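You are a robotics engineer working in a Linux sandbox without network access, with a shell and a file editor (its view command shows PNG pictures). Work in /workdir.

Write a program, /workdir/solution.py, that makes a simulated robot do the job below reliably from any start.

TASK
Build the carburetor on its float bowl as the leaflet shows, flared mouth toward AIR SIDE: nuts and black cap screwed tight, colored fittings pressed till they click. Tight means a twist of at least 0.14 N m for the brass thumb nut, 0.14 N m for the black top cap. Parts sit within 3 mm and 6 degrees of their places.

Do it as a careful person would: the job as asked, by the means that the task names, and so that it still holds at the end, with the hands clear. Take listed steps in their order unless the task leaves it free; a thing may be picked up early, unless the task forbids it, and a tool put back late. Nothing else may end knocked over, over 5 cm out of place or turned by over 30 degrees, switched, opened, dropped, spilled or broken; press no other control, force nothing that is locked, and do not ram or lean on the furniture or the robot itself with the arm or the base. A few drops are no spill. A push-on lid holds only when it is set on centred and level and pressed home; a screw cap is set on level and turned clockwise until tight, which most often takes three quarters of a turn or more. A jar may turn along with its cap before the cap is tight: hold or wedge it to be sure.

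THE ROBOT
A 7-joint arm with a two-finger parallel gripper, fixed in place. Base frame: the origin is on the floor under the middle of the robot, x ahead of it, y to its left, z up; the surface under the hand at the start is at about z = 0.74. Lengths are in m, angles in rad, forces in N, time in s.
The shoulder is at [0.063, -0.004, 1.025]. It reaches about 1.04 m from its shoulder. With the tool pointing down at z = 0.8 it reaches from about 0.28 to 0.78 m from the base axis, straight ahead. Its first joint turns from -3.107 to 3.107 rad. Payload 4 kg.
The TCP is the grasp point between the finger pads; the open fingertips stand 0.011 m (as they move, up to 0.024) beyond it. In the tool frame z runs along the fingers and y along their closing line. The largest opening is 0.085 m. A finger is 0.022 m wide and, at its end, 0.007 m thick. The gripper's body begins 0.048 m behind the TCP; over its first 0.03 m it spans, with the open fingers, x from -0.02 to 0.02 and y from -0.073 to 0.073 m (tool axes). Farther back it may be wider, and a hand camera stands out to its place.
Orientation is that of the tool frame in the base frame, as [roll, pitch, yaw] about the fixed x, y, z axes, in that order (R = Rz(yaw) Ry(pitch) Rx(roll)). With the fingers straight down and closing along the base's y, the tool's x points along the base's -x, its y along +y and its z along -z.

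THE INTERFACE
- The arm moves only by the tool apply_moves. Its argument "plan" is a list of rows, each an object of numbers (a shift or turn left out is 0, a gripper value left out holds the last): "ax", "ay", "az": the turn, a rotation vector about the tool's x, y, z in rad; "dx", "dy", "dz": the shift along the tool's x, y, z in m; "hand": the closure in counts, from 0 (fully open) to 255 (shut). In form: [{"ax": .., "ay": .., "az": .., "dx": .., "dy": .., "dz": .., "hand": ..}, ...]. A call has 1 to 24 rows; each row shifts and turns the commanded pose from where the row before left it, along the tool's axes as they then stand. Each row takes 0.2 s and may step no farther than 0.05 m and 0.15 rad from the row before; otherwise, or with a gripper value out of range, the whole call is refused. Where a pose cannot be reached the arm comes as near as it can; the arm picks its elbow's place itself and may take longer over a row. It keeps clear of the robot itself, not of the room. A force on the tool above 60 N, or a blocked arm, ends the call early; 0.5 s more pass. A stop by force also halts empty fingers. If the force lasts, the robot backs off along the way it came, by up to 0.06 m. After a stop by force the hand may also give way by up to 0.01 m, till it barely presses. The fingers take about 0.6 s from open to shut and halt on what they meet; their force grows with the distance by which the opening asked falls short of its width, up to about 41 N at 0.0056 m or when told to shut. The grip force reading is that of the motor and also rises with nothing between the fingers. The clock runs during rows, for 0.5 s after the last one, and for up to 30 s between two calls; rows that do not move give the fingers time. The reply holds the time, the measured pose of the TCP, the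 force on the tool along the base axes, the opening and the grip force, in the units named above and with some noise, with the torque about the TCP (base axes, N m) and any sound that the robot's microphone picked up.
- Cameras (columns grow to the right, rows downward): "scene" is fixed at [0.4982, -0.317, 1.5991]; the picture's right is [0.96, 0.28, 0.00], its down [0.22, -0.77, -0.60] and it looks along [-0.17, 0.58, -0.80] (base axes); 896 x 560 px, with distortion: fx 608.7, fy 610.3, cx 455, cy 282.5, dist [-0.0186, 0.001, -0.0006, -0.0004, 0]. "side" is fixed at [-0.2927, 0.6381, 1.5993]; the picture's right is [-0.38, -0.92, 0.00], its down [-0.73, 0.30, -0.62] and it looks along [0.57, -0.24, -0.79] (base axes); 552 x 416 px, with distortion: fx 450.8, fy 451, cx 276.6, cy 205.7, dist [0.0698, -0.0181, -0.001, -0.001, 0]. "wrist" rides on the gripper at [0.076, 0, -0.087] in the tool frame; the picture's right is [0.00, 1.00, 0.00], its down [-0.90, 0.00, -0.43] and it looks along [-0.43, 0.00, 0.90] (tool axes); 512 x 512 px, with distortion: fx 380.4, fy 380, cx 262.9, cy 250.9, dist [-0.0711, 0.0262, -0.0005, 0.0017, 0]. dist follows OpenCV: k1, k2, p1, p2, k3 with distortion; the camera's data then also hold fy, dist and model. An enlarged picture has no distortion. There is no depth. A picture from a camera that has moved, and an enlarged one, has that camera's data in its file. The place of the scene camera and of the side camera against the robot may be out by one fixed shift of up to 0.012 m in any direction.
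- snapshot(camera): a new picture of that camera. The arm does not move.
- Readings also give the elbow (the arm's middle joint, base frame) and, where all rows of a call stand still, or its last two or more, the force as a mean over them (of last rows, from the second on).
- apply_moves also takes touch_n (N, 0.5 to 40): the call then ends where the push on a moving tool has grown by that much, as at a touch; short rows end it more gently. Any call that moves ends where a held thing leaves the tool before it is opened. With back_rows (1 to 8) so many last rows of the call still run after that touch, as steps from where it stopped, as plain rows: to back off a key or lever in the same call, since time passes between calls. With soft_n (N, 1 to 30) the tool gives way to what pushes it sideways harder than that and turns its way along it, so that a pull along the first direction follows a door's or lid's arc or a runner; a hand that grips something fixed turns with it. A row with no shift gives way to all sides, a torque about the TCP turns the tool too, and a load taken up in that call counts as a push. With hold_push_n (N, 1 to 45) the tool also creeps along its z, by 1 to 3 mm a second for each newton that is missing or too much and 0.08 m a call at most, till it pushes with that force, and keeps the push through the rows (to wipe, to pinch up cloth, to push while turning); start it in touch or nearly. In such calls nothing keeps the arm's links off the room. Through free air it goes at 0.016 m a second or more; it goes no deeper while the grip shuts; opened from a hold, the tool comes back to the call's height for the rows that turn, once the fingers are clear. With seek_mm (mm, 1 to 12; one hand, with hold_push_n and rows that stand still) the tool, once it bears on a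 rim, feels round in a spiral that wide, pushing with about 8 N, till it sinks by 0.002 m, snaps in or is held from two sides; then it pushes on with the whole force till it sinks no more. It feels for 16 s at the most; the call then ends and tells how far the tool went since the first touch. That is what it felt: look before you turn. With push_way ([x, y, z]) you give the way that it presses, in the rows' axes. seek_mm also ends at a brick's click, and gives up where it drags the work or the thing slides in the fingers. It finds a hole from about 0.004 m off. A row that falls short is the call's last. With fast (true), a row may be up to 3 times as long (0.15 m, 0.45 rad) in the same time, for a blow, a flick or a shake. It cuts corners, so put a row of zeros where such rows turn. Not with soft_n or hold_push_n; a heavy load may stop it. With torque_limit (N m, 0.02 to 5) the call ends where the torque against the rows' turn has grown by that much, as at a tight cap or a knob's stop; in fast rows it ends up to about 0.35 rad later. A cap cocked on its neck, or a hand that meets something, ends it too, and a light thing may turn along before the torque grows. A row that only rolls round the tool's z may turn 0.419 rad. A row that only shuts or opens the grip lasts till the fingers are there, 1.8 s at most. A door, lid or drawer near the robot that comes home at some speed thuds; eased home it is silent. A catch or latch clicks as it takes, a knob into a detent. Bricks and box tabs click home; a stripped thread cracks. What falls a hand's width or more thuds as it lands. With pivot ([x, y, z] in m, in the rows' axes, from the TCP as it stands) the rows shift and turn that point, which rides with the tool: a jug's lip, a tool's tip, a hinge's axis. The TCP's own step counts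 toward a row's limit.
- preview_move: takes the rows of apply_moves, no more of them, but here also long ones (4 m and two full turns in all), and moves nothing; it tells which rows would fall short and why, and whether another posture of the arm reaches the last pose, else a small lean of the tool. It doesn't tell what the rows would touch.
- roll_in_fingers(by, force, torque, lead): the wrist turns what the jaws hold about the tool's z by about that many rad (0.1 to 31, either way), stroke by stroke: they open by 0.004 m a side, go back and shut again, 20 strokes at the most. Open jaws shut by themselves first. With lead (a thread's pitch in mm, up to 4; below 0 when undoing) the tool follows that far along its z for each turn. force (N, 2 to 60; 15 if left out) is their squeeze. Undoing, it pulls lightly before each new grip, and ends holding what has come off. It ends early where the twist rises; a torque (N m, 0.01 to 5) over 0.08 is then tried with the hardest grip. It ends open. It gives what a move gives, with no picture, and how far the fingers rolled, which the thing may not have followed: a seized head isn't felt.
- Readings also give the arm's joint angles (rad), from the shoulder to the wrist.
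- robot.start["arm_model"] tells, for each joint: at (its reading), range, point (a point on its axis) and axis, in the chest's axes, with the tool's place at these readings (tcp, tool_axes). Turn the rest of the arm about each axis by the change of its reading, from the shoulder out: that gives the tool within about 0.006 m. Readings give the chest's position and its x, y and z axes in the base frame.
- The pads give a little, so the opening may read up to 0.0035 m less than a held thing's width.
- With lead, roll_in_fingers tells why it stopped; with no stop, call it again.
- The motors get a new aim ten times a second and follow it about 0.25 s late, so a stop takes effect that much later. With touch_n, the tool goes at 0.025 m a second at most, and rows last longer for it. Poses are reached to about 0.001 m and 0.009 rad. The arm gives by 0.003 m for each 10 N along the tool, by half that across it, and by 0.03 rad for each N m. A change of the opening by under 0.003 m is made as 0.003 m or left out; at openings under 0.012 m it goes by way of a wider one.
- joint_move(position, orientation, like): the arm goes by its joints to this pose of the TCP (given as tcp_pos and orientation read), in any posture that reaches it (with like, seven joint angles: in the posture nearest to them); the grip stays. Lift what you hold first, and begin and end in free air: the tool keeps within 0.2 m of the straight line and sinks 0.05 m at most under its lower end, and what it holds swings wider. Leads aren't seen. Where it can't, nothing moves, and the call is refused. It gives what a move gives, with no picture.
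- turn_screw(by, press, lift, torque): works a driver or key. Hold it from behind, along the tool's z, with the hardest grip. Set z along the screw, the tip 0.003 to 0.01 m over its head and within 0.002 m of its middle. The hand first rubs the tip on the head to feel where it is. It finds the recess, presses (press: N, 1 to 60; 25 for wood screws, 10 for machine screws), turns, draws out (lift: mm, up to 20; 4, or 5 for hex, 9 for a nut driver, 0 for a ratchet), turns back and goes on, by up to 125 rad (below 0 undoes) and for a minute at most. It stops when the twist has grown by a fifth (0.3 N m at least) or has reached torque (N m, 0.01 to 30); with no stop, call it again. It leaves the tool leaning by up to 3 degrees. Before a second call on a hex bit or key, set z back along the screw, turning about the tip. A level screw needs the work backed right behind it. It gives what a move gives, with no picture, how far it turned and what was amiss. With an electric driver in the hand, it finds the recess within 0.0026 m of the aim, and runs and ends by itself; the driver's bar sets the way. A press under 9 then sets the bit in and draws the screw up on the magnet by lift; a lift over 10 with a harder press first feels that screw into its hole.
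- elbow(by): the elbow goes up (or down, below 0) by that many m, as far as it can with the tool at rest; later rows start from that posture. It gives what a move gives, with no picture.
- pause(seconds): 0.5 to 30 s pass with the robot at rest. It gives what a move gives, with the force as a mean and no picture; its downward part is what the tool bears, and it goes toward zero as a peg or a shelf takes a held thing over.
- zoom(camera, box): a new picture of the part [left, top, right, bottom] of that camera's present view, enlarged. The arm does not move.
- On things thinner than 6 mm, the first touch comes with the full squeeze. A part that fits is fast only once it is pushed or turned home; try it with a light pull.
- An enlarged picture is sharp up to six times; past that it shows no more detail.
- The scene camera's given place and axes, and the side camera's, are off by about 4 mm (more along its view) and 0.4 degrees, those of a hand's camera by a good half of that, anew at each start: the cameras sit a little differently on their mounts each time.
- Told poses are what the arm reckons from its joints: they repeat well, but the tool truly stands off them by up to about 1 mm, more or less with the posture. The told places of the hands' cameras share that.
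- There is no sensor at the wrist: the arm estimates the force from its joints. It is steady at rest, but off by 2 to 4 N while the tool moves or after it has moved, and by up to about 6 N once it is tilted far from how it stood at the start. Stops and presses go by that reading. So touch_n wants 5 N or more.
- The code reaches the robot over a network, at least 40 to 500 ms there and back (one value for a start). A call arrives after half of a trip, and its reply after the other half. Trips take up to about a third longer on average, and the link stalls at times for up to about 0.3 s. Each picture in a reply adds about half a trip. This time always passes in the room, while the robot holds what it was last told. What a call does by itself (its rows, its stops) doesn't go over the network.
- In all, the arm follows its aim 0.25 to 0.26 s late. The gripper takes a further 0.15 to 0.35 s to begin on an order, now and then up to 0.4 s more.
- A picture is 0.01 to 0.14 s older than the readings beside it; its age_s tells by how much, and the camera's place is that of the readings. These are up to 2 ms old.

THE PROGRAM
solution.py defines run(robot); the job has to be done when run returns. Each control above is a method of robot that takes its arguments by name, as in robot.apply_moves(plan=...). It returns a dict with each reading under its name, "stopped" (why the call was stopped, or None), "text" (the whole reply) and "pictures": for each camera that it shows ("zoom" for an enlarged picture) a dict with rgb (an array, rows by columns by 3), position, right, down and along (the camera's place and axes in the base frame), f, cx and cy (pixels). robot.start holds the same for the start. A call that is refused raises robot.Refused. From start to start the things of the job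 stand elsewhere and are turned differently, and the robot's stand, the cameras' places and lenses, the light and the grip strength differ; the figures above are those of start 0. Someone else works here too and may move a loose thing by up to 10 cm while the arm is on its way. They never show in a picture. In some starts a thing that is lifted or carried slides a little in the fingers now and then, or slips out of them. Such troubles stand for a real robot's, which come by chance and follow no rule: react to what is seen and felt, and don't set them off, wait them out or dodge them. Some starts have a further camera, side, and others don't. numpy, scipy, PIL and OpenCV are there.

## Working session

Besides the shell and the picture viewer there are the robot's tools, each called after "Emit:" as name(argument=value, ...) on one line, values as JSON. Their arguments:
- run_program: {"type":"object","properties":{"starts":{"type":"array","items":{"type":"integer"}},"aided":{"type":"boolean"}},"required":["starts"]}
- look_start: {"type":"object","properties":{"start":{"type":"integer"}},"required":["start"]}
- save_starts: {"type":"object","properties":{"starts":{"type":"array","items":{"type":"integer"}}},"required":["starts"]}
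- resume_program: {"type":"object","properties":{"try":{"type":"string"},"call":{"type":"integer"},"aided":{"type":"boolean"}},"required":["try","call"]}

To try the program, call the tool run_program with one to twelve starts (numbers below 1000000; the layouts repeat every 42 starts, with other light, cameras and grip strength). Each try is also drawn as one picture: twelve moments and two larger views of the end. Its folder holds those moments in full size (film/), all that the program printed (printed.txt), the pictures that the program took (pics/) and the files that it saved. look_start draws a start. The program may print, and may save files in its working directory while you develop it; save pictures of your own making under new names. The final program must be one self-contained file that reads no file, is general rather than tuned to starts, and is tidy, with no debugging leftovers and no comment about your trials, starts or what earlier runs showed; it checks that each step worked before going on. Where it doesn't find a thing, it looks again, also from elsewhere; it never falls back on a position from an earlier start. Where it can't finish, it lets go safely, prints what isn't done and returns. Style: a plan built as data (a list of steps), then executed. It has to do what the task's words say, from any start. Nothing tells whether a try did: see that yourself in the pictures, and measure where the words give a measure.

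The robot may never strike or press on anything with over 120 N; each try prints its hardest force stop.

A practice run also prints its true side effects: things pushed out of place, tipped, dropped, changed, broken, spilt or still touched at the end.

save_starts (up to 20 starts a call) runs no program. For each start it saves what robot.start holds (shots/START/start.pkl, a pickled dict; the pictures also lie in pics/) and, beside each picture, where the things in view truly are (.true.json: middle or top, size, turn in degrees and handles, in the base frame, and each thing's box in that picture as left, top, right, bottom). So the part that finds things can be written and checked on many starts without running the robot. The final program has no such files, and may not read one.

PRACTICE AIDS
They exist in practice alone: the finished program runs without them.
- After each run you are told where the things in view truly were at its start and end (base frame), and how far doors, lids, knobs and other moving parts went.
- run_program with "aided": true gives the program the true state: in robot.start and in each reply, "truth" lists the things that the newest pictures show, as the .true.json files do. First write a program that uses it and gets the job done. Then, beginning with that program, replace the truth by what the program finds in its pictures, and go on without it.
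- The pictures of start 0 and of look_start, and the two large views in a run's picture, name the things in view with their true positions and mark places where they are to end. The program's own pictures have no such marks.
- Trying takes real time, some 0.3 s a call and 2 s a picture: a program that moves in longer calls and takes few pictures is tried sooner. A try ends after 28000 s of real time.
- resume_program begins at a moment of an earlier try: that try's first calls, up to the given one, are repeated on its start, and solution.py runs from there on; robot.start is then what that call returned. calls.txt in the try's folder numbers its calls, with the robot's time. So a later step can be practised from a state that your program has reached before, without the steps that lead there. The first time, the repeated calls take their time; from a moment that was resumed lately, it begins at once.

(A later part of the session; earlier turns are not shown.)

View /workdir/dev/abc.png

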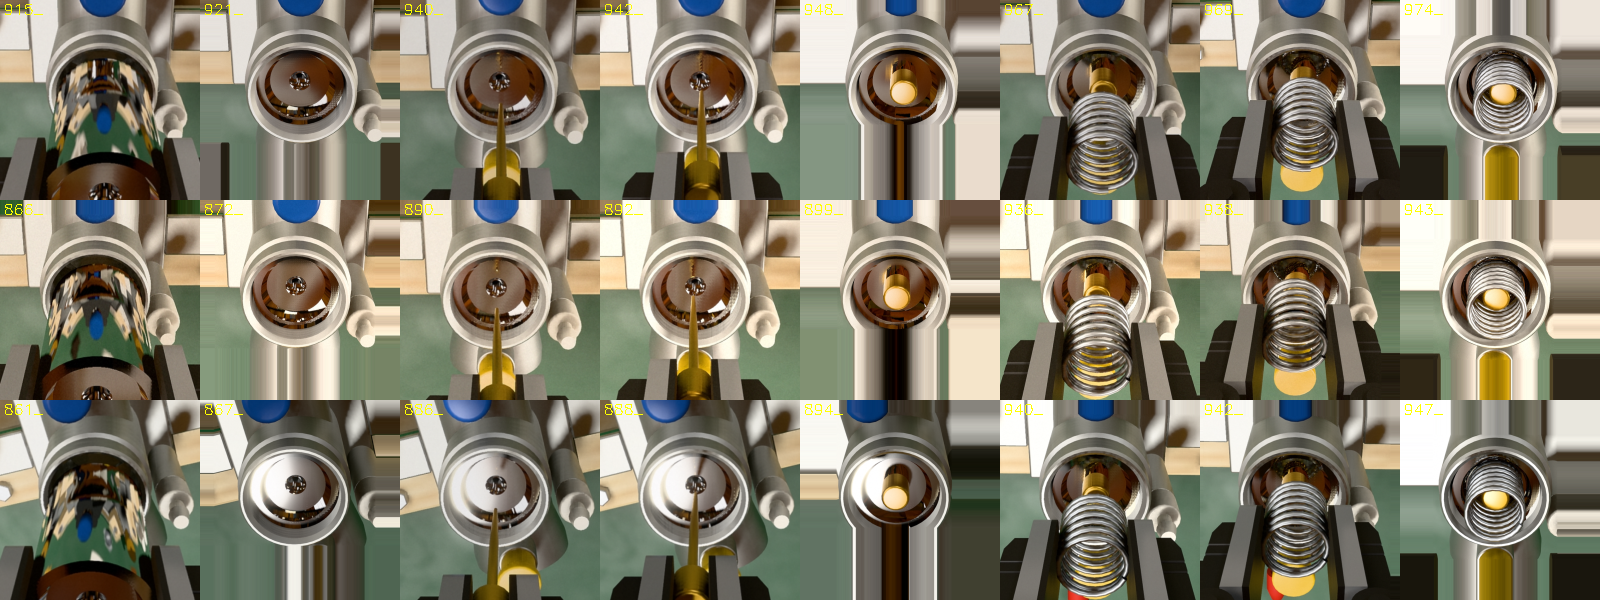

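```bash
cd /workdir && sed -n 1330,1700p solution.py
```

```text
        space, top = Space(self.scene, part), put(part.pose, part.kind.shape.top * Z)
        tools = np.array([pose(pointing(heading), top + fingertip(0) * Z) @ shift(aside * MM * Y)
                          for heading, aside in product(np.arange(0, 360, 15) * DEG, (0, -3, 3))])
        room = np.array([space.gap(raised(T, -2 * MM), hand_shape(0), 4 * MM) for T in tools])
        cost = self.arm.solve(tools)[1] + 0.1 * between(tools[:, :3, 0], self.arm.tool[:3, 0])
        cost += (0.4 * norm(tools[:, :2, 3] - top[:2]) - room) / MM
        return tools[cost.argmin()]

    def way_out(self, thing, T):
        """The tool's poses that take a gripped part off its rest."""
        racked = thing.kind.peg and thing.pose[2, 2] > 0.9
        up = raised(T, (thing.kind.peg * bool(racked) + 10) * MM)
        return [up, backed(up, 35 * MM)]

    def grasp(self, thing, places, margins=MARGINS):
        """The best grasp with which a part can be taken and brought to one of the places, and that place; or None."""
        frames = [squared(thing)]
        if thing.kind.reversible and abs(frames[0][2, 2]) < 0.3:
            frames.append(squared(Thing(thing.kind, reversed_pose(thing.kind, frames[0]))))
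        options = [(frame, grasp) for frame in frames for grasp in grasps_of(thing.kind)]
        tools = np.array([frame @ grasp.pose for frame, grasp in options])
        kept = np.flatnonzero((tools[:, 2, 2] < -0.4) & (abs(tools[:, 2, 1]) < 0.72))
        if not len(kept):
            return None
        tools, lean = tools[kept], np.arccos(-tools[kept, 2, 2].clip(-1, 1))
        cost = np.array([options[k][1].cost for k in kept]) + 0.5 * lean ** 2 + 0.3 * (lean > 0.1) + 2.5 * abs(tools[:, 2, 1])
        cost += self.arm.solve(tools)[1]
        cost[~self.arm.reaches(tools @ shift(-HOVER * Z))] = np.inf
        around, without = Space(self.scene), Space(self.scene, thing)
        for width in {grasp.width for _, grasp in options}:
            tips = np.vstack([hand_shape(width).corners, hand_shape(width + SPARE).corners])
            low = (tools[:, 2, :3] @ tips.T).min(1) + tools[:, 2, 3] < without.floor
            cost[low & np.array([options[k][1].width == width for k in kept])] = np.inf

        @cache
        def takes(k, margin):
            width = options[kept[k]][1].width
            out, hand = self.way_out(thing, tools[k]), hand_shape(width + SPARE)
            return (without.clear([backed(tools[k], back * HOVER) for back in (0, 0.25, 0.6, 1)] + out, hand, margin)
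                    and without.clear([tools[k]], hand_shape(width), 0.8 * MM)
                    and around.gap(tools[k], hand, MM) > 0.8 * MM and self.arm.reaches(out).all())

        order = np.argsort(cost)[:np.isfinite(cost).sum()]
        for place in places if any(takes(k, margins[-1]) for k in order) else ():
            for margin in margins:
                delivered = {}
                for k in order:
                    frame, grasp = options[kept[k]]
                    if grasp.lean > place.lean or delivered.get(grasp.key) is False or not takes(k, margin):
                        continue
                    delivered[grasp.key] = self.delivery(place, grasp.pose, grasp.width, without, min(margin, 2 * MM)) is not None
                    if delivered[grasp.key]:
                        thing.pose = frame
                        return grasp, place
        return None

    def pinch(self, thing, margin):
        """Any grasp that will lift a hemmed-in part off the table, and a place for it in the open; or None."""
        around, without, table = Space(self.scene), Space(self.scene, thing), self.scene.table
        middle, corners, narrowest = thing.middle, thing.corners, thing.kind.grips[0].width * MM
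        if corners[:, 2].min() > table + 3 * MM or norm((without.points - middle)[:, :2]).min() > 0.07:
            return None
        grasps = []
        for heading, lean, roll, aside in product(range(0, 360, 15), (0, -15, 15, -30, 30), (0, -10, 10), (0, -4, 4, -8, 8)):
            axes = pointing(heading * DEG, lean * DEG) @ spin(X, roll * DEG)
            span = (corners - middle) @ axes[:, 1]
            width = round(np.ptp(span), 3)
            if width + SPARE > WIDEST:
                continue
            tools = (pose(axes, middle + axes @ (aside * MM, span.min() + width / 2, past * MM - fingertip(width)))
                     for past in (5, 3, 1))
            for T in islice((T for T in tools if lowest(hand_shape(width + SPARE), T) > table + 1.5 * MM), 1):
                cost = 0.1 * abs(aside) + 0.01 * abs(lean) + 0.03 * abs(roll) + 0.05 * (T[2, 3] - table) / MM
                grasps.append(Grasp(inv(thing.pose) @ T, width, cost=cost, give=max(width - narrowest, 0)))
        turns = np.array([swung(thing.pose, thing.kind.shape, k * 15 * DEG) for k in range(24)])
        places = [Place(shift((spot - middle) * (1, 1, 0)) @ turns, drop=MM) for spot in self.free_spots(thing, 0.55)]
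        for room, grasp in product((2 * margin, margin), sorted(grasps, key=lambda grasp: grasp.cost)):
            T, hand = thing.pose @ grasp.pose, hand_shape(grasp.width + SPARE)
            way = [backed(T, back * HOVER) for back in (0, 0.25, 0.6, 1)] + self.way_out(thing, T)
            if without.clear(way, hand, room) and around.clear([T], hand, 0.8 * MM) and self.arm.reaches(way).all():
                for place in places:
                    if self.delivery(place, grasp.pose, grasp.width, without, 2 * MM):
                        return grasp, place
        return None

    def route(self, goal, hand, held, hold):
        """Poses to go by, joint by joint, so as to come to the goal without touching anything."""
        arm, space = self.arm, Space(self.scene, held)
        moving = [(hand, np.eye(4))] + ([(held.kind.shape.boxed, inv(hold))] if held else [])
        ends = [min(space.gap(T @ at, shape, 0.03) for shape, at in moving) for T in (arm.aim, goal)]

        def over_table(T):
            return min(lowest(shape, T @ at) for shape, at in moving) - self.scene.table

        def lifted(T, height, radius):
            T = raised(T, max(height - over_table(T), 0))
            inward = -level(arm.outward(T[:3, 3]))
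            T = shift(inward * max(norm((T[:3, 3] - arm.shoulder)[:2]) - radius, 0)) @ T
            return next((P for P in (shift(inward * k * 0.02) @ T for k in range(20)) if arm.reaches(P)[0]), T)

        def passes(T, margin):
            near = [0.6 * gap + 0.15 * norm((T - end)[:3, 3]) for gap, end in zip(ends, (arm.aim, goal))]
            return all(space.clear([T @ at], shape, min(margin, *near)) for shape, at in moving)

        def apart(T, other):
            return [T] if norm((T - other)[:3, 3]) > 5 * MM else []

        def ways(start, end):
            short = norm((end - start)[:2, 3]) < 0.1 or min(over_table(start), over_table(end)) > 0.09
            middles = [[]] * int(short) + [apart(lifted(start, *how), start) + apart(lifted(end, *how), end) for how in FLIGHTS]
            return [apart(start, arm.aim) + middle + apart(end, goal) + [goal] for middle in middles]

        plain = product((0.02, 0.008, 0.002), ways(arm.aim, goal))
        detours = ((margin, way) for margin, aside in product((0.008, 0.002), SIDESTEPS)
                   for way in ways(aside @ arm.aim, goal) + ways(arm.aim, aside @ goal))
        for margin, way in chain(plain, detours):
            if arm.reaches(way).all() and all(passes(T, margin) for T in arm.swing(way)):
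                return way
        raise Trouble("no free way for the hand")


# ------------------------------------------------------------ finding things

SURVEY = [(0, 0), (-25, 0), (-50, 0), (-40, 1), (-15, 1), (15, 1), (40, 1), (50, 0), (25, 0)]
LIKELY, REACHES = 0.35, (4, 3, 2, 1.5, 1, 0.7, 0.5)
SEARCH_ORDER = [GASKET, BODY, FLOAT, VENT, NUT, CAP, BOOT, CHOKE, INLET, NEEDLE, SPRING, SLIDE]


def ball(point, radius):
    return point + radius * np.vstack([np.eye(3), -np.eye(3)])


class Lost(Trouble):
    """A part is not where it was."""


class Hopeless(Trouble):
    """Trying again would not help."""


class Finder:
    """Moves the hand about and keeps the scene up to date."""

    def __init__(self, robot):
        self.robot, self.arm, self.scene = robot, Arm(robot), Scene(robot.start["tcp_pos"])
        self.camera, self.planner = Camera(self.arm), Planner(self.arm, self.scene)
        self.held, self.hold, self.grip, self.heading = None, None, 0.0, 0.0

    # ---- moving

    def hand(self):
        return hand_shape(round(max(self.arm.width, self.arm.opening), 3))

    def moved(self, stopped):
        """Check a move through free air."""
        if self.held:
            self.held.pose = self.arm.tool @ inv(self.hold)
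            if self.arm.width < self.grip - 5 * MM or self.arm.pinch < 5:
                part, self.held = self.held, None
                part.score = 0
                raise Lost(f"the {part.kind.name} slipped out of the fingers")
        if stopped:
            raise Trouble(f"the arm was stopped: {stopped}")

    def travel(self, goal):
        for T in self.planner.route(goal, self.hand(), self.held, self.hold):
            self.moved(self.arm.go(T))
            if norm(self.arm.force) > 20:
                raise Trouble("the hand met something on its way")

    def spread(self, opening):
        """Set the empty fingers, higher up if there is no room for that here."""
        space = Space(self.scene)
        for _ in range(4):
            if not space.clear([self.arm.aim], hand_shape(opening), 5 * MM):
                self.moved(self.arm.slide(raised(self.arm.aim, 0.03)))
        self.arm.jaws(opening)

    # ---- looking

    def screens(self, thing):
        return [(other.kind.shape, other.pose) for other in self.scene.others(thing)
                if norm(other.middle - thing.middle) < 0.1 + other.kind.shape.reach]

    def views_of(self, points, count, distance):
        """Enlarged pictures of the points, from sides that differ."""
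        middle, space, hand = points.mean(0), Space(self.scene), self.hand()
        choices = list(product(np.arange(-150, 151, 30) * DEG, (-0.2, 0, 0.2, 0.445, 0.7, 0.95), (0, 0.05, 0.12)))
        tools = np.array([self.camera.gaze(middle, self.arm.outward(middle) + turn, lean, distance + more)
                          for turn, lean, more in choices])
        rays = (tools @ self.camera.mount)[:, :3, 2]
        cost = self.arm.solve(tools)[1] + 4 * np.array(choices)[:, 2] + 0.5 * abs(between(rays, -Z) - 0.45)
        round_about = space.points - middle
        round_about = round_about[(norm(round_about) > norm(points - middle).max() + 3 * MM) & (norm(round_about) < distance)]
        cost += [3 * (norm(np.cross(round_about[round_about @ ray < 0], ray)) < 12 * MM).any() for ray in rays]
        views, fresh = [], 1 - 0.1 * between(tools[:, :3, 0], self.arm.tool[:3, 0])
        while len(views) < count and np.isfinite(cost.min()):
            k = (cost - fresh).argmin()
            cost[k] = np.inf
            if not space.clear([tools[k]], hand, 0.015):
                continue
            self.travel(tools[k])
            views.append(self.camera.look(points))
            apart = between(rays, rays[k]) + 0.3 * between(tools[:, :3, 0], tools[k, :3, 0])
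            fresh = apart if len(views) == 1 else np.minimum(fresh, apart)
        return views

    def sweep(self, aside=0.0, out=0.0):
        """Pictures of the whole table from high above."""
        views = []
        for turn, far in SURVEY:
            heading = self.heading + (turn + aside) * DEG
            T = self.camera.gaze(level(heading) * (0.55 + 0.25 * far + out) + self.scene.table * Z, heading,
                                 0.445 + 0.3 * far + out, 0.5 + 0.05 * far)
            if self.scene.things:
                self.travel(T)
            else:
                self.moved(self.arm.go(T))
            views.append(self.camera.look())
        self.camera.tone = self.scene.find_table(views)
        for view in views:
            view.tone = self.camera.tone
        return views

    def fixed_views(self):
        views = [View(self.robot.snapshot(camera=name)["pictures"][name]) for name in self.robot.start["pictures"] if name != "wrist"]
        for view in views:
            view.tone = self.scene.find_table([view])
        return views

    def measure(self, thing, views, slack=4, reaches=REACHES):
        """Fit a thing at rest to the views; gives the share of its edges that were met."""
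        upright = thing.kind.sides == 0 and abs(thing.pose[2, 2]) > 0.9
        tilt = 1.2 * bool(upright and thing.kind.peg)
        thing.pose, met = fit(thing.kind.shape, thing.pose, views, (slack, slack, 0.4, tilt, tilt, 0 if upright else 2.5 * slack),
                              screens=self.screens(thing), reaches=reaches)
        return met

    def sight(self, kind, views, others):
        """Likely places of a thing of this kind, judged by colour and by edges, the best first."""
        found = [thing for thing in self.scene.spot(kind, views, others)[:8] if thing.score > 0.2]
        merits = [thing.score * (1 + self.measure(thing, views, reaches=(4, 3, 2, 1.5))) for thing in found]
        return [found[k] for k in np.argsort(merits)[::-1]]

    def add(self, kind, views):
        found = self.sight(kind, views, self.scene.things)
        if not found:
            return None
        self.scene.things.append(found[0])
        if kind is GASKET and found[0].pose[2, 3] > self.scene.table + 7 * MM and not self.scene.the(CRADLE):
            self.scene.things.append(Thing(CRADLE, raised(found[0].pose, -CRADLE_TOP * MM), loose=False))
        return found[0]

    def calibrate(self, bowl):
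        """Measure the bowl, the table's height and the camera's error together; then see which side has the label."""
        views = self.views_of(bowl.corners, 7, 0.25)
        for widest in (12, 6, 20, 6):
            bowl.pose, met = fit(BOWL.shape, bowl.pose, views, (5, 5, 3, 0, 0, 3), mount=self.camera.error,
                                 reaches=np.r_[np.linspace(widest, 2, 15), 1.5, 1, 1, 0.7, 0.5, 0.5])
            if met > 0.8:
                break
        if met < 0.6:
            raise Trouble("the float bowl could not be measured")
        self.scene.table = bowl.pose[2, 3]
        shades = []
        for T in (bowl.pose, bowl.pose @ turned(Z, np.pi)):
            label, wood = (put(T, grid(xs, [-45], np.arange(7, 16, 2)) * MM) for xs in (np.arange(-28, 29), np.r_[-70:-40, 40:70]))
            facing = [view for view in views if unit(view.pose[:3, 3] - label.mean(0)) @ T[:3, 1] < -0.08]
            shade = [np.median(view.sample(view.tint[..., 2], view.pixels(label)))
                     - np.median(view.sample(view.tint[..., 2], view.pixels(wood))) for view in facing]
            shades.append(np.median(shade) if shade else -0.3)
        if shades[1] < shades[0]:
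            bowl.pose = bowl.pose @ turned(Z, np.pi)

    def survey(self):
        scene = self.scene
        for name, picture in self.robot.start["pictures"].items():
            if name != "wrist":
                scene.find_table([View(picture)])
        self.heading = heading_of(scene.top[norm(scene.top[:, :2]) < 0.9].mean(0))
        self.arm.slide(raised(self.arm.aim, 0.05))
        views = self.sweep()
        fixed = self.fixed_views()
        bowl = self.add(BOWL, views)
        if not bowl:
            raise Trouble("the float bowl was not found")
        bowl.loose = False
        scene.carve([(view, 6 * MM) for view in views] + [(view, 20 * MM) for view in fixed])
        self.calibrate(bowl)
        for view in views:
            view.pose = view.told @ twist(self.camera.error)
        for _ in range(2):
            scene.things += filter(None, [scene.find_stand(views + fixed, views)])
        rack = self.add(RACK, views)
        if rack:
            rack.loose = False
            if rack.pose[:3, 0] @ bowl.pose[:3, 0] < 0:
                rack.pose = rack.pose @ turned(Z, np.pi)
        for kind in SEARCH_ORDER:
            for _ in range(sum(step.kind is kind for step in PLAN)):
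                self.add(kind, views)
        scene.carve([(view, 6 * MM) for view in views] + [(view, 20 * MM) for view in fixed])

    def examine(self, thing):
        """Look at a loose part closely and mend its pose and its score."""
        kind, others, before = thing.kind, self.scene.others(thing), thing.score
        views = self.views_of(ball(thing.middle, kind.shape.reach + 8 * MM), 2, 0.18 + kind.shape.reach)
        if not views:
            thing.score = 0
            return
        poses = [thing.pose] + [guess.pose for guess in self.scene.match_at(views[0], views[0].pixels(thing.middle), kind, others)]
        poses += [swung(T, kind.shape, np.pi) for T in poses if kind.sides == 1 or kind.sides == 0 and abs(T[2, 2]) < 0.9]
        scores = []
        for T in poses:
            thing.pose = T
            met = self.measure(thing, views)
            shows_hole = kind is FLOAT and abs(T[2, 2]) > 0.9  # on its side, a float has the same outline
            scores.append((met * self.scene.likeness(thing, views, others) * (1 + 0.09 * shows_hole), met, thing.pose))
        score, met, thing.pose = max(scores, key=lambda entry: entry[0])
        thing.score = max(score, 0.85 * before * met)
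        if met < 0.75:
            self.examine_perched(thing, max(met + 0.15, 0.65))

    def examine_perched(self, thing, needed):
        """See if a part leans or lies on something: a pose like that is taken if it meets the needed share of edges."""
        shape, others = thing.kind.shape, self.scene.others(thing)
        views = self.views_of(ball(thing.middle + 15 * MM * Z, shape.reach + 25 * MM), 3, 0.19 + shape.reach)
        for T in perches(thing, views, others) if len(views) > 1 else ():
            guess = Thing(thing.kind, T)
            guess.pose, met = fit(shape, T, views, (3, 3, 3, 6, 6, 6), screens=self.screens(thing), reaches=REACHES)
            score = met * self.scene.likeness(guess, views, others)
            if met > needed and score > LIKELY and lowest(shape, guess.pose) > self.scene.table - 3 * MM:
                thing.pose, thing.score, needed = guess.pose, max(score, thing.score), met

    def candidates(self, kind, known):
        """Places where a loose part of this kind may be: where it was, round about there, and all over the table."""
        scene, tried = self.scene, []
        looks = [partial(self.sweep, aside, out) for aside, out in ((0, 0), (12, -0.08), (-12, 0.05))]
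        if known:
            looks.insert(0, partial(self.views_of, ball(np.r_[known.middle[:2], scene.table], 0.15), 2, 0.33))
            scene.things = scene.others(known)
            if known.score:
                yield known
        self.spread(WIDEST)
        for look in looks:
            views = look()
            for others in (scene.things, [thing for thing in scene.things if not thing.loose]):
                new = (thing for thing in self.sight(kind, views, others)
                       if all(norm(thing.middle - place) > 0.015 for place in tried))
                for thing in islice(new, 2):
                    tried.append(thing.middle)
                    yield thing

    def find(self, kind, known):
        """A loose part of this kind, measured from close by; at best the known one."""
        scene, seen = self.scene, []
        loose = [thing for thing in scene.things if thing.kind is kind and thing.loose]
        known = known or max(loose, key=lambda thing: thing.score, default=None)
        for thing in self.candidates(kind, known):
            seen.append(thing)
            with scene.supposing(thing):
                self.examine(thing)
            if thing.score > kind.sure:
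                break
        best = max(seen, key=lambda thing: thing.score, default=None)
        if not best or best.score < LIKELY:
            raise Hopeless(f"the {kind.name} was not found")
        for thing in seen:
            if thing.score > LIKELY and not scene.loose_at(thing):
                scene.enter(thing)
        scene.enter(best)
```

```bash
cd /workdir && sed -n 1700,2044p solution.py
```

```text
        scene.enter(best)
        if best is not known:
            scene.clutter = scene.clutter[norm((scene.clutter - best.middle)[:, :2]) > kind.shape.reach + 0.02]
        return best

    def confirm(self, thing):
        """Measure a part once more from where the hand is; gives the share of its edges that were met."""
        view, before = self.camera.look(thing.corners), thing.pose
        met = self.measure(thing, [view], 1.5, (2, 1.5, 1, 0.7, 0.5))
        if met < 0.4:
            thing.pose = before
            raise Lost(f"the {thing.kind.name} is no longer at its place")
        return met


# ------------------------------------------------------------------ the work

TOUCH, BEARING, FIRM_PINCH, HARDEST_PRESS, TIGHT = 6, 22, 42, 50, 0.14
SEATED = np.array([3 * MM, 6 * DEG, 5.5 * DEG])
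FEELING_ROUND = np.vstack([np.zeros((2, 3)), 1.2 * MM * circle(Z, 5), 2.4 * MM * circle(Z, 8)])


class Builder(Finder):
    """Carries out the steps of the plan."""

    def __init__(self, robot):
        super().__init__(robot)
        self.gripped, self.plainness = None, 1.0

    def measure_hold(self, view):
        """Measure how the held part sits in the fingers, in which it may have slid down or swung."""
        part, across = self.held, view.tool[:3, 1]
        down = unit(across[2] * across - Z)
        axes, pads = np.c_[np.cross(across, down), across, down], put(view.tool, (fingertip(self.grip) - 5 * MM) * Z)
        expected = view.tool @ inv(self.gripped)
        spins, rocks = part.kind is BODY, part.kind is VENT or self.grip < 8 * MM
        part.pose, met = fit(part.kind.shape, expected, [view], (0.6, 0.5, 2, 0.5 + 4 * rocks, 1.2, 0.5 + 2 * spins), axes)
        needed = max(met + 0.15, 0.8 * self.plainness)
        slips = product((0, 3, 7, 12), (0, -8, 8, -20, 20), (0, -5, 5) if spins else (0,))
        for slid, angle, turn in slips if met < 0.8 * self.plainness else ():
            guess = shift(slid * MM * down) @ about(pads, across, angle * DEG) @ expected @ turned(Z, turn * DEG)
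            T, share = fit(part.kind.shape, guess, [view], (1.5, 0.5, 3, 1 + 4 * rocks, 6, 1 + 2 * spins), axes)
            if share - 0.004 * abs(angle) > needed:
                part.pose, met, needed = T, share, share
        self.hold = inv(part.pose) @ view.tool
        change = untwist(inv(expected) @ part.pose)
        if norm(change[:3]) > 2 * MM or norm(change[3:]) > 3 * DEG:
            self.gripped = self.hold

    def pick(self, thing, grasp):
        arm = self.arm
        self.spread(grasp.width + SPARE)
        self.travel(backed(thing.pose @ grasp.pose, HOVER))
        self.confirm(thing)
        self.moved(arm.slide(backed(thing.pose @ grasp.pose, 0.6 * HOVER)))
        for _ in range(2):
            if not arm.slide(thing.pose @ grasp.pose, 3 * MM, touch_n=TOUCH):
                break
        self.plainness = self.confirm(thing)
        off = put(inv(arm.tool), thing.middle) - put(inv(grasp.pose), thing.kind.shape.middle)
        if norm(off) > 4 * MM:
            raise Lost(f"the fingers did not get round the {thing.kind.name}")
        arm.jaws(grasp.width - grasp.give - thing.kind.squeeze * MM)
        if not -grasp.give - 5 * MM < arm.width - grasp.width < 5 * MM:
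            arm.jaws(grasp.width + SPARE)
            raise Lost(f"the fingers missed the {thing.kind.name}")
        self.held, self.grip = thing, arm.width
        self.hold = self.gripped = shift(grasp.pose[:3, :3] @ (off * (-1, 0, -1))) @ grasp.pose
        for T in self.planner.way_out(thing, arm.aim):
            self.moved(arm.slide(T, 6 * MM))
        self.measure_hold(self.camera.look(thing.corners))

    def line_up(self, place):
        """Bring the held part just over its place; gives its pose there, and how far over that it is to be let go."""
        part, space = self.held, Space(self.scene, self.held)
        ways = (self.planner.delivery(replace(place, drop=place.drop + more * MM), self.hold, self.grip, space, margin * MM)
                for margin, more in ((2, 0), (0.8, 0), (0.8, 2), (0, 2)))
        seat, height = next(filter(None, ways), (None, None))
        if seat is None:
            raise Trouble(f"there is no room to put the {part.kind.name} in its place")
        self.travel(raised(seat @ self.hold, place.entry + 15 * MM))
        planned = seat
        for gap in (4 * MM, 2 * MM):
            view = self.camera.look(np.vstack([part.corners, ball(seat[:3, 3] + place.entry * Z, 30 * MM)]))
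            self.measure_hold(view)
            if place.onto:
                known = place.onto.pose
                self.measure(place.onto, [view], 0.6, (1.5, 1, 0.7, 0.5))
                seat, place.onto.pose = place.onto.pose @ inv(known) @ planned, known
            self.moved(self.arm.slide(raised(seat @ self.hold, place.entry + gap), 5 * MM))
        return seat, height

    def over(self, seat):
        """How far the held part is over its seat."""
        return (self.arm.tool @ inv(self.hold) - seat)[2, 3]

    def lower(self, place):
        """Bring the held part down into its place, feeling round for it if it catches; gives its pose there."""
        arm, part = self.arm, self.held
        seat, height = self.line_up(place)
        for tried, aside in enumerate(FEELING_ROUND):
            def tool(over):
                return shift(aside) @ raised(seat @ self.hold, over)

            if tried:
                self.moved(arm.slide(raised(arm.tool, 5 * MM)))
                self.measure_hold(self.camera.look(part.corners))
                self.moved(arm.slide(tool(self.over(seat))))
            for push, aim in ((TOUCH, height or -2 * MM), (2 * TOUCH, height - 7 * MM)):
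                arm.slide(tool(aim), 1.5 * MM, touch_n=push)
                self.moved(None)
                if self.over(seat) < max(height, place.stop) + 2.5 * MM:
                    if push > TOUCH:
                        arm.slide(tool(max(self.over(seat), height)))
                    if tried and place.onto and part.kind.peg and self.inspect(part, raised(seat, self.over(seat)), 0)[0] > 4 * MM:
                        raise Trouble(f"the {part.kind.name} went beside its hole")
                    return seat
        raise Trouble(f"the {part.kind.name} does not go into its place")

    def let_go(self, T):
        arm, part = self.arm, self.held
        arm.jaws(self.grip + 8 * MM)
        part.pose, part.score, self.held = T, 1, None
        self.moved(arm.slide(backed(arm.aim, 45 * MM), 8 * MM))

    def set_aside(self):
        """Put the held part down on a free spot of the table, at rest if it can be, else as it hangs in the fingers."""
        arm, part, shape = self.arm, self.held, self.held.kind.shape
        self.moved(arm.slide(raised(arm.aim, 0.07)))
        spots, space = self.planner.free_spots(part, 0.55), Space(self.scene, part)
        places = [Place(shift(spot) @ AROUND @ rest, drop=MM) for rest, spot in product(part.kind.rests, spots)]
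        for spot in spots:
            T = pose(pointing(arm.outward(spot))) @ inv(self.hold)
            low = min(lowest(shape, T), lowest(releasing_shape(self.grip), T @ self.hold) - MM)
            places.append(Place((shift(spot - np.r_[put(T, shape.middle)[:2], low]) @ T)[None], drop=MM))
        for place in places:
            if self.planner.delivery(place, self.hold, self.grip, space, MM):
                return self.let_go(self.lower(place))

    def press(self, part):
        """Push a fitting home with the tips of the shut fingers, harder and harder till it clicks."""
        arm = self.arm
        arm.jaws(0)
        T = self.planner.fingertips_on(part)
        self.travel(raised(T, 15 * MM))
        idle = arm.force[2]
        arm.slide(raised(T, -3 * MM), 1.5 * MM, touch_n=TOUCH)
        for _ in range(16):
            push, off = arm.force[2] - idle, (arm.tool - T)[:3, 3]
            if self.clicked() or push > HARDEST_PRESS or norm(off[:2]) > 3 * MM or off[2] < -4 * MM:
                break
            if arm.follow([shift((*-off[:2], -3.5 * MM)) @ arm.aim]):
                break
        self.moved(arm.follow(straight(arm.aim, T, 8 * MM) + straight(T, raised(T, 45 * MM), 15 * MM)))
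        return self.clicked() or push > HARDEST_PRESS

    def clicked(self):
        return any(word in str(self.arm.sounds) for word in ("snap", "click"))

    def let_twist(self):
        """Turn on a little, open the fingers and turn on again; gives the torque that went with the grip."""
        arm, torques = self.arm, []
        for number, angle in enumerate((10, 3, 3, 1, 1, 1)):
            if number == 3:
                arm.jaws(self.grip + 7 * MM)
            arm.follow([arm.aim @ turned(Z, angle * DEG)])
            torques.append(arm.torque[2])
        return np.mean(torques[:3]) - np.mean(torques[3:])

    def arc_here(self, T):
        """The free turn of the hand at this place that begins nearest to how it is turned now: its first pose and its angle."""
        space = Space(self.scene, self.held)
        for margin in (2 * MM, 0.5 * MM):
            for first, angle in self.planner.arcs(T, self.grip, space, margin):
                if between(first[:3, 0], self.arm.aim[:3, 0]) < 25 * DEG:
                    return first, angle - 5 * DEG
        raise Trouble(f"there is no room to turn the {self.held.kind.name}")

    def bear_round(self, seat, start, arc):
        """Turn a nut on with the fingertips bearing on its rim, which twists it as hard as the firmest pinch does.

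        Tells whether they bore on it through two whole strokes.
        """
        arm, opening, strokes = self.arm, 15 * MM, []
        top = raised(start, self.held.kind.shape.top + fingertip(opening) - (start - seat)[2, 3])
        while sum(strokes) < 2 and len(strokes) < 6:
            arm.slide(raised(arm.aim, (top - arm.aim)[2, 3] + 6 * MM), 10 * MM)
            arm.aim = arm.tool
            arm.jaws(opening)
            arm.roll_back(raised(top, 4 * MM))
            idle = arm.force[2]
            for depth in range(4, 20, 3):
                if arm.force[2] - idle < BEARING:
                    arm.follow([raised(top, -depth * MM)] * 2)
            arm.follow([arm.aim @ turned(Z, turn) for turn in np.linspace(0, arc, 2 + int(arc / 0.25))])
            strokes.append(arm.force[2] - idle > 0.6 * BEARING)
        arm.slide(raised(arm.aim, (top - arm.aim)[2, 3] + 6 * MM), 10 * MM)
        return sum(strokes) == 2

    def screw(self, seat, pitch):
        """Turn the held part home, stroke by stroke, till the mean twist of six strokes shows it tight; tells whether it did."""
        arm, part, hold = self.arm, self.held, self.hold
        grip = part.kind.grips[0]
        deep = pose(pointing(0), ((grip.zone[1] - grip.bite - 1) * MM + fingertip(self.grip)) * Z)
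        start, full_arc = self.arc_here(seat @ deep)
        arc = full_arc - between(start[:3, 0], arm.aim[:3, 0])
        first = height = self.over(seat)
        twists = []
        while True:
            nearly_home = height < pitch * arc / (2 * np.pi) + 0.5 * MM
            angle = arc - 19 * DEG * nearly_home
            starting, height = height > first - MM, max(height - pitch * angle / (2 * np.pi), 0)
            low = raised(seat, height - (1.5 if starting else 0.4) * MM)
            turns = np.linspace(0, angle, 2 + int(angle / (0.14 if starting else 0.3)))
            arm.follow([low @ turned(Z, -turn) @ hold for turn in turns], torque_limit=0.4)
            if nearly_home:
                weak = part.kind is NUT and arm.pinch < FIRM_PINCH
                twists.append(self.let_twist())
                tight = len(twists) >= 6 and min(np.mean(twists[-6:]), np.mean(twists[-3:])) > TIGHT
                if tight or len(twists) == 30:
                    borne = weak and self.bear_round(seat, start, full_arc)
                    return tight or borne and np.mean(twists[-15:]) > TIGHT / 2
            else:
                arm.jaws(self.grip + 7 * MM)
            hold, arc = inv(seat) @ start, full_arc
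            arm.roll_back(raised(seat, height) @ hold)
            arm.jaws(0 if part.kind is NUT or len(twists) >= 12 else self.grip - part.kind.squeeze * MM)
            self.moved(None)

    def square_up(self, part, seat):
        """Push on a float's inner face with the edges of both fingertips, which turns it square on its pin."""
        arm, opening, lean = self.arm, 20 * MM, 32 * DEG
        out = unit((seat - self.scene.the(BOWL).pose)[:3, 3] * (1, 1, 0))
        along, across = -np.cos(lean) * Z - np.sin(lean) * out, np.cos(lean) * out - np.sin(lean) * Z
        edge = seat[:3, 3] + (FLOAT.shape.top - 3 * MM) * Z - 15.5 * MM * out
        point = edge - fingertip(opening) * along - 11 * MM * across
        space = Space(self.scene, part)
        tools = [pose(np.c_[x, np.cross(along, x), along], point) for x in (across, -across)]
        tools = [T for T in tools
                 if space.clear([raised(T, 8 * MM), raised(T, 35 * MM)], hand_shape(opening), 2 * MM) and arm.reaches(T)[0]]
        if tools:
            T = tools[arm.solve(tools)[1].argmin()]
            self.spread(opening)
            self.travel(raised(T, 35 * MM))
            self.moved(arm.slide(raised(T, 6 * MM)))
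            arm.slide(T, MM, touch_n=1.5 * TOUCH)
            arm.slide(shift(4 * MM * out) @ arm.aim, 0.7 * MM, touch_n=1.5 * TOUCH)
            self.moved(arm.follow([raised(T, MM), raised(T, 8 * MM), raised(T, 35 * MM)]))

    def inspect(self, part, seat, count):
        """Measure a part that should be on its seat, in so many further views.

        Gives how far its top is off, how far it leans and how far it is turned, or inf if it does not show there.
        """
        kind, top = part.kind, shift(part.kind.shape.top * Z)
        views = [self.camera.look(part.corners)] + (self.views_of(part.corners, count, 0.18 + kind.shape.reach) if count else [])
        play = 0.7 if len(views) == 1 else 2
        fits = [fit(kind.shape, raised(seat, height * MM) @ turned(Z, turn * DEG), views,
                    (play, play, 3, 2 * play, 2 * play, 6 * bool(kind.sides)), screens=self.screens(part)) + (height,)
                for height, turn in product((0, 4, 8, 14, 20), (0, -7, 7) if kind is FLOAT else (0,))]
        part.pose, met, _ = max(fits, key=lambda entry: entry[1] - 0.005 * entry[2])
        off = untwist(inv(seat @ top) @ part.pose @ top)
        return np.array([norm(off[:3]), norm(off[3:5]), abs(off[5])]) if met > 0.5 else np.full(3, np.inf)

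    def mount(self, step, place):
        """Put the held part in its place and fasten it."""
        self.arm.sounds.clear()
        part, seat = self.held, self.lower(place)
        fast = step.way == "screw" and self.screw(seat, step.pitch * MM)
        self.let_go(seat)
        self.finish(step, part, seat, fast)

    def finish(self, step, part, seat, fast=False):
        """Press or square up a part that is on its seat, as the step asks, and make sure that it sits there."""
        if step.way == "press":
            fast = self.clicked() or self.press(part) or self.press(part)
        allowed = 2 * SEATED if fast else SEATED
        off = self.inspect(part, seat, 2 * (step.kind in (FLOAT, BODY)))
        for _ in range(3 * (step.way == "square")):
            if off[0] < 2 * allowed[0] and off[2] > 2.5 * DEG:
                self.square_up(part, seat)
                off = self.inspect(part, seat, 2)
        if (off > allowed).any():
            part.pose = seat
            off = self.inspect(part, seat, 3)
        if (off > allowed).any():
            raise Trouble(f"the {step.kind.name} does not sit in its place")
        part.pose, part.loose = part.pose if step.kind is BODY else seat, False
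        if step.way in ("screw", "press") and not fast:
            print(f"Not sure that this is fast: {step.name}")

    def do(self, step):
        """Bring a part to its seat, by way of other places if it has to be taken anew; after trouble, begin again."""
        part, troubles = None, 0
        for _ in range(16):
            try:
                part = self.find(step.kind, part)
                for seat in self.planner.seat(step).poses if step.way == "set" else ():
                    if cKDTree(put(seat, step.kind.shape.corners)).query(part.corners)[0].max() < 2.5 * MM:
                        return self.finish(step, part, seat)
                move = self.planner.next_move(part, step)
                if not move:
                    raise (Hopeless if troubles > 1 else Trouble)(f"there is no room to take the {step.kind.name}")
                grasp, place = move
                self.pick(part, grasp)
                if place.onto and place.onto.kind is step.onto:
                    return self.mount(step, place)
                self.let_go(self.lower(place))
            except Hopeless:
                raise
            except (Trouble, self.robot.Refused) as trouble:
                print(f"{step.name}: {trouble}")
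                troubles += 1
                self.free_hand()
                if troubles == 8 or self.held:
                    break
        raise Trouble(f"the {step.kind.name} could not be mounted")

    def free_hand(self):
        """Put down what the hand holds, and draw it back if there is room behind it."""
        for _ in range(3):
            with suppress(Trouble, self.robot.Refused):
                self.moved(None)
                if self.held:
                    self.set_aside()
        back, space, hand = backed(self.arm.aim, 45 * MM), Space(self.scene, self.held), self.hand()
        if self.arm.reaches(back)[0] and space.clear([back], hand, space.gap(self.arm.aim, hand, 5 * MM)):
            self.arm.slide(back, 10 * MM)

    def stand_clear(self):
        self.free_hand()
        with suppress(Trouble):
            self.travel(pose(pointing(self.heading), 0.42 * level(self.heading) + (self.scene.table + 0.33) * Z))


def run(robot):
    builder, left = Builder(robot), list(PLAN)
    try:
        builder.survey()
        while left:
            builder.do(left[0])
            print(f"Done: {left.pop(0).name}")
    except (Trouble, robot.Refused) as trouble:
        print(f"Stopped: {trouble}. Not done: {'; '.join(step.name for step in left)}.")
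    builder.stand_clear()
```

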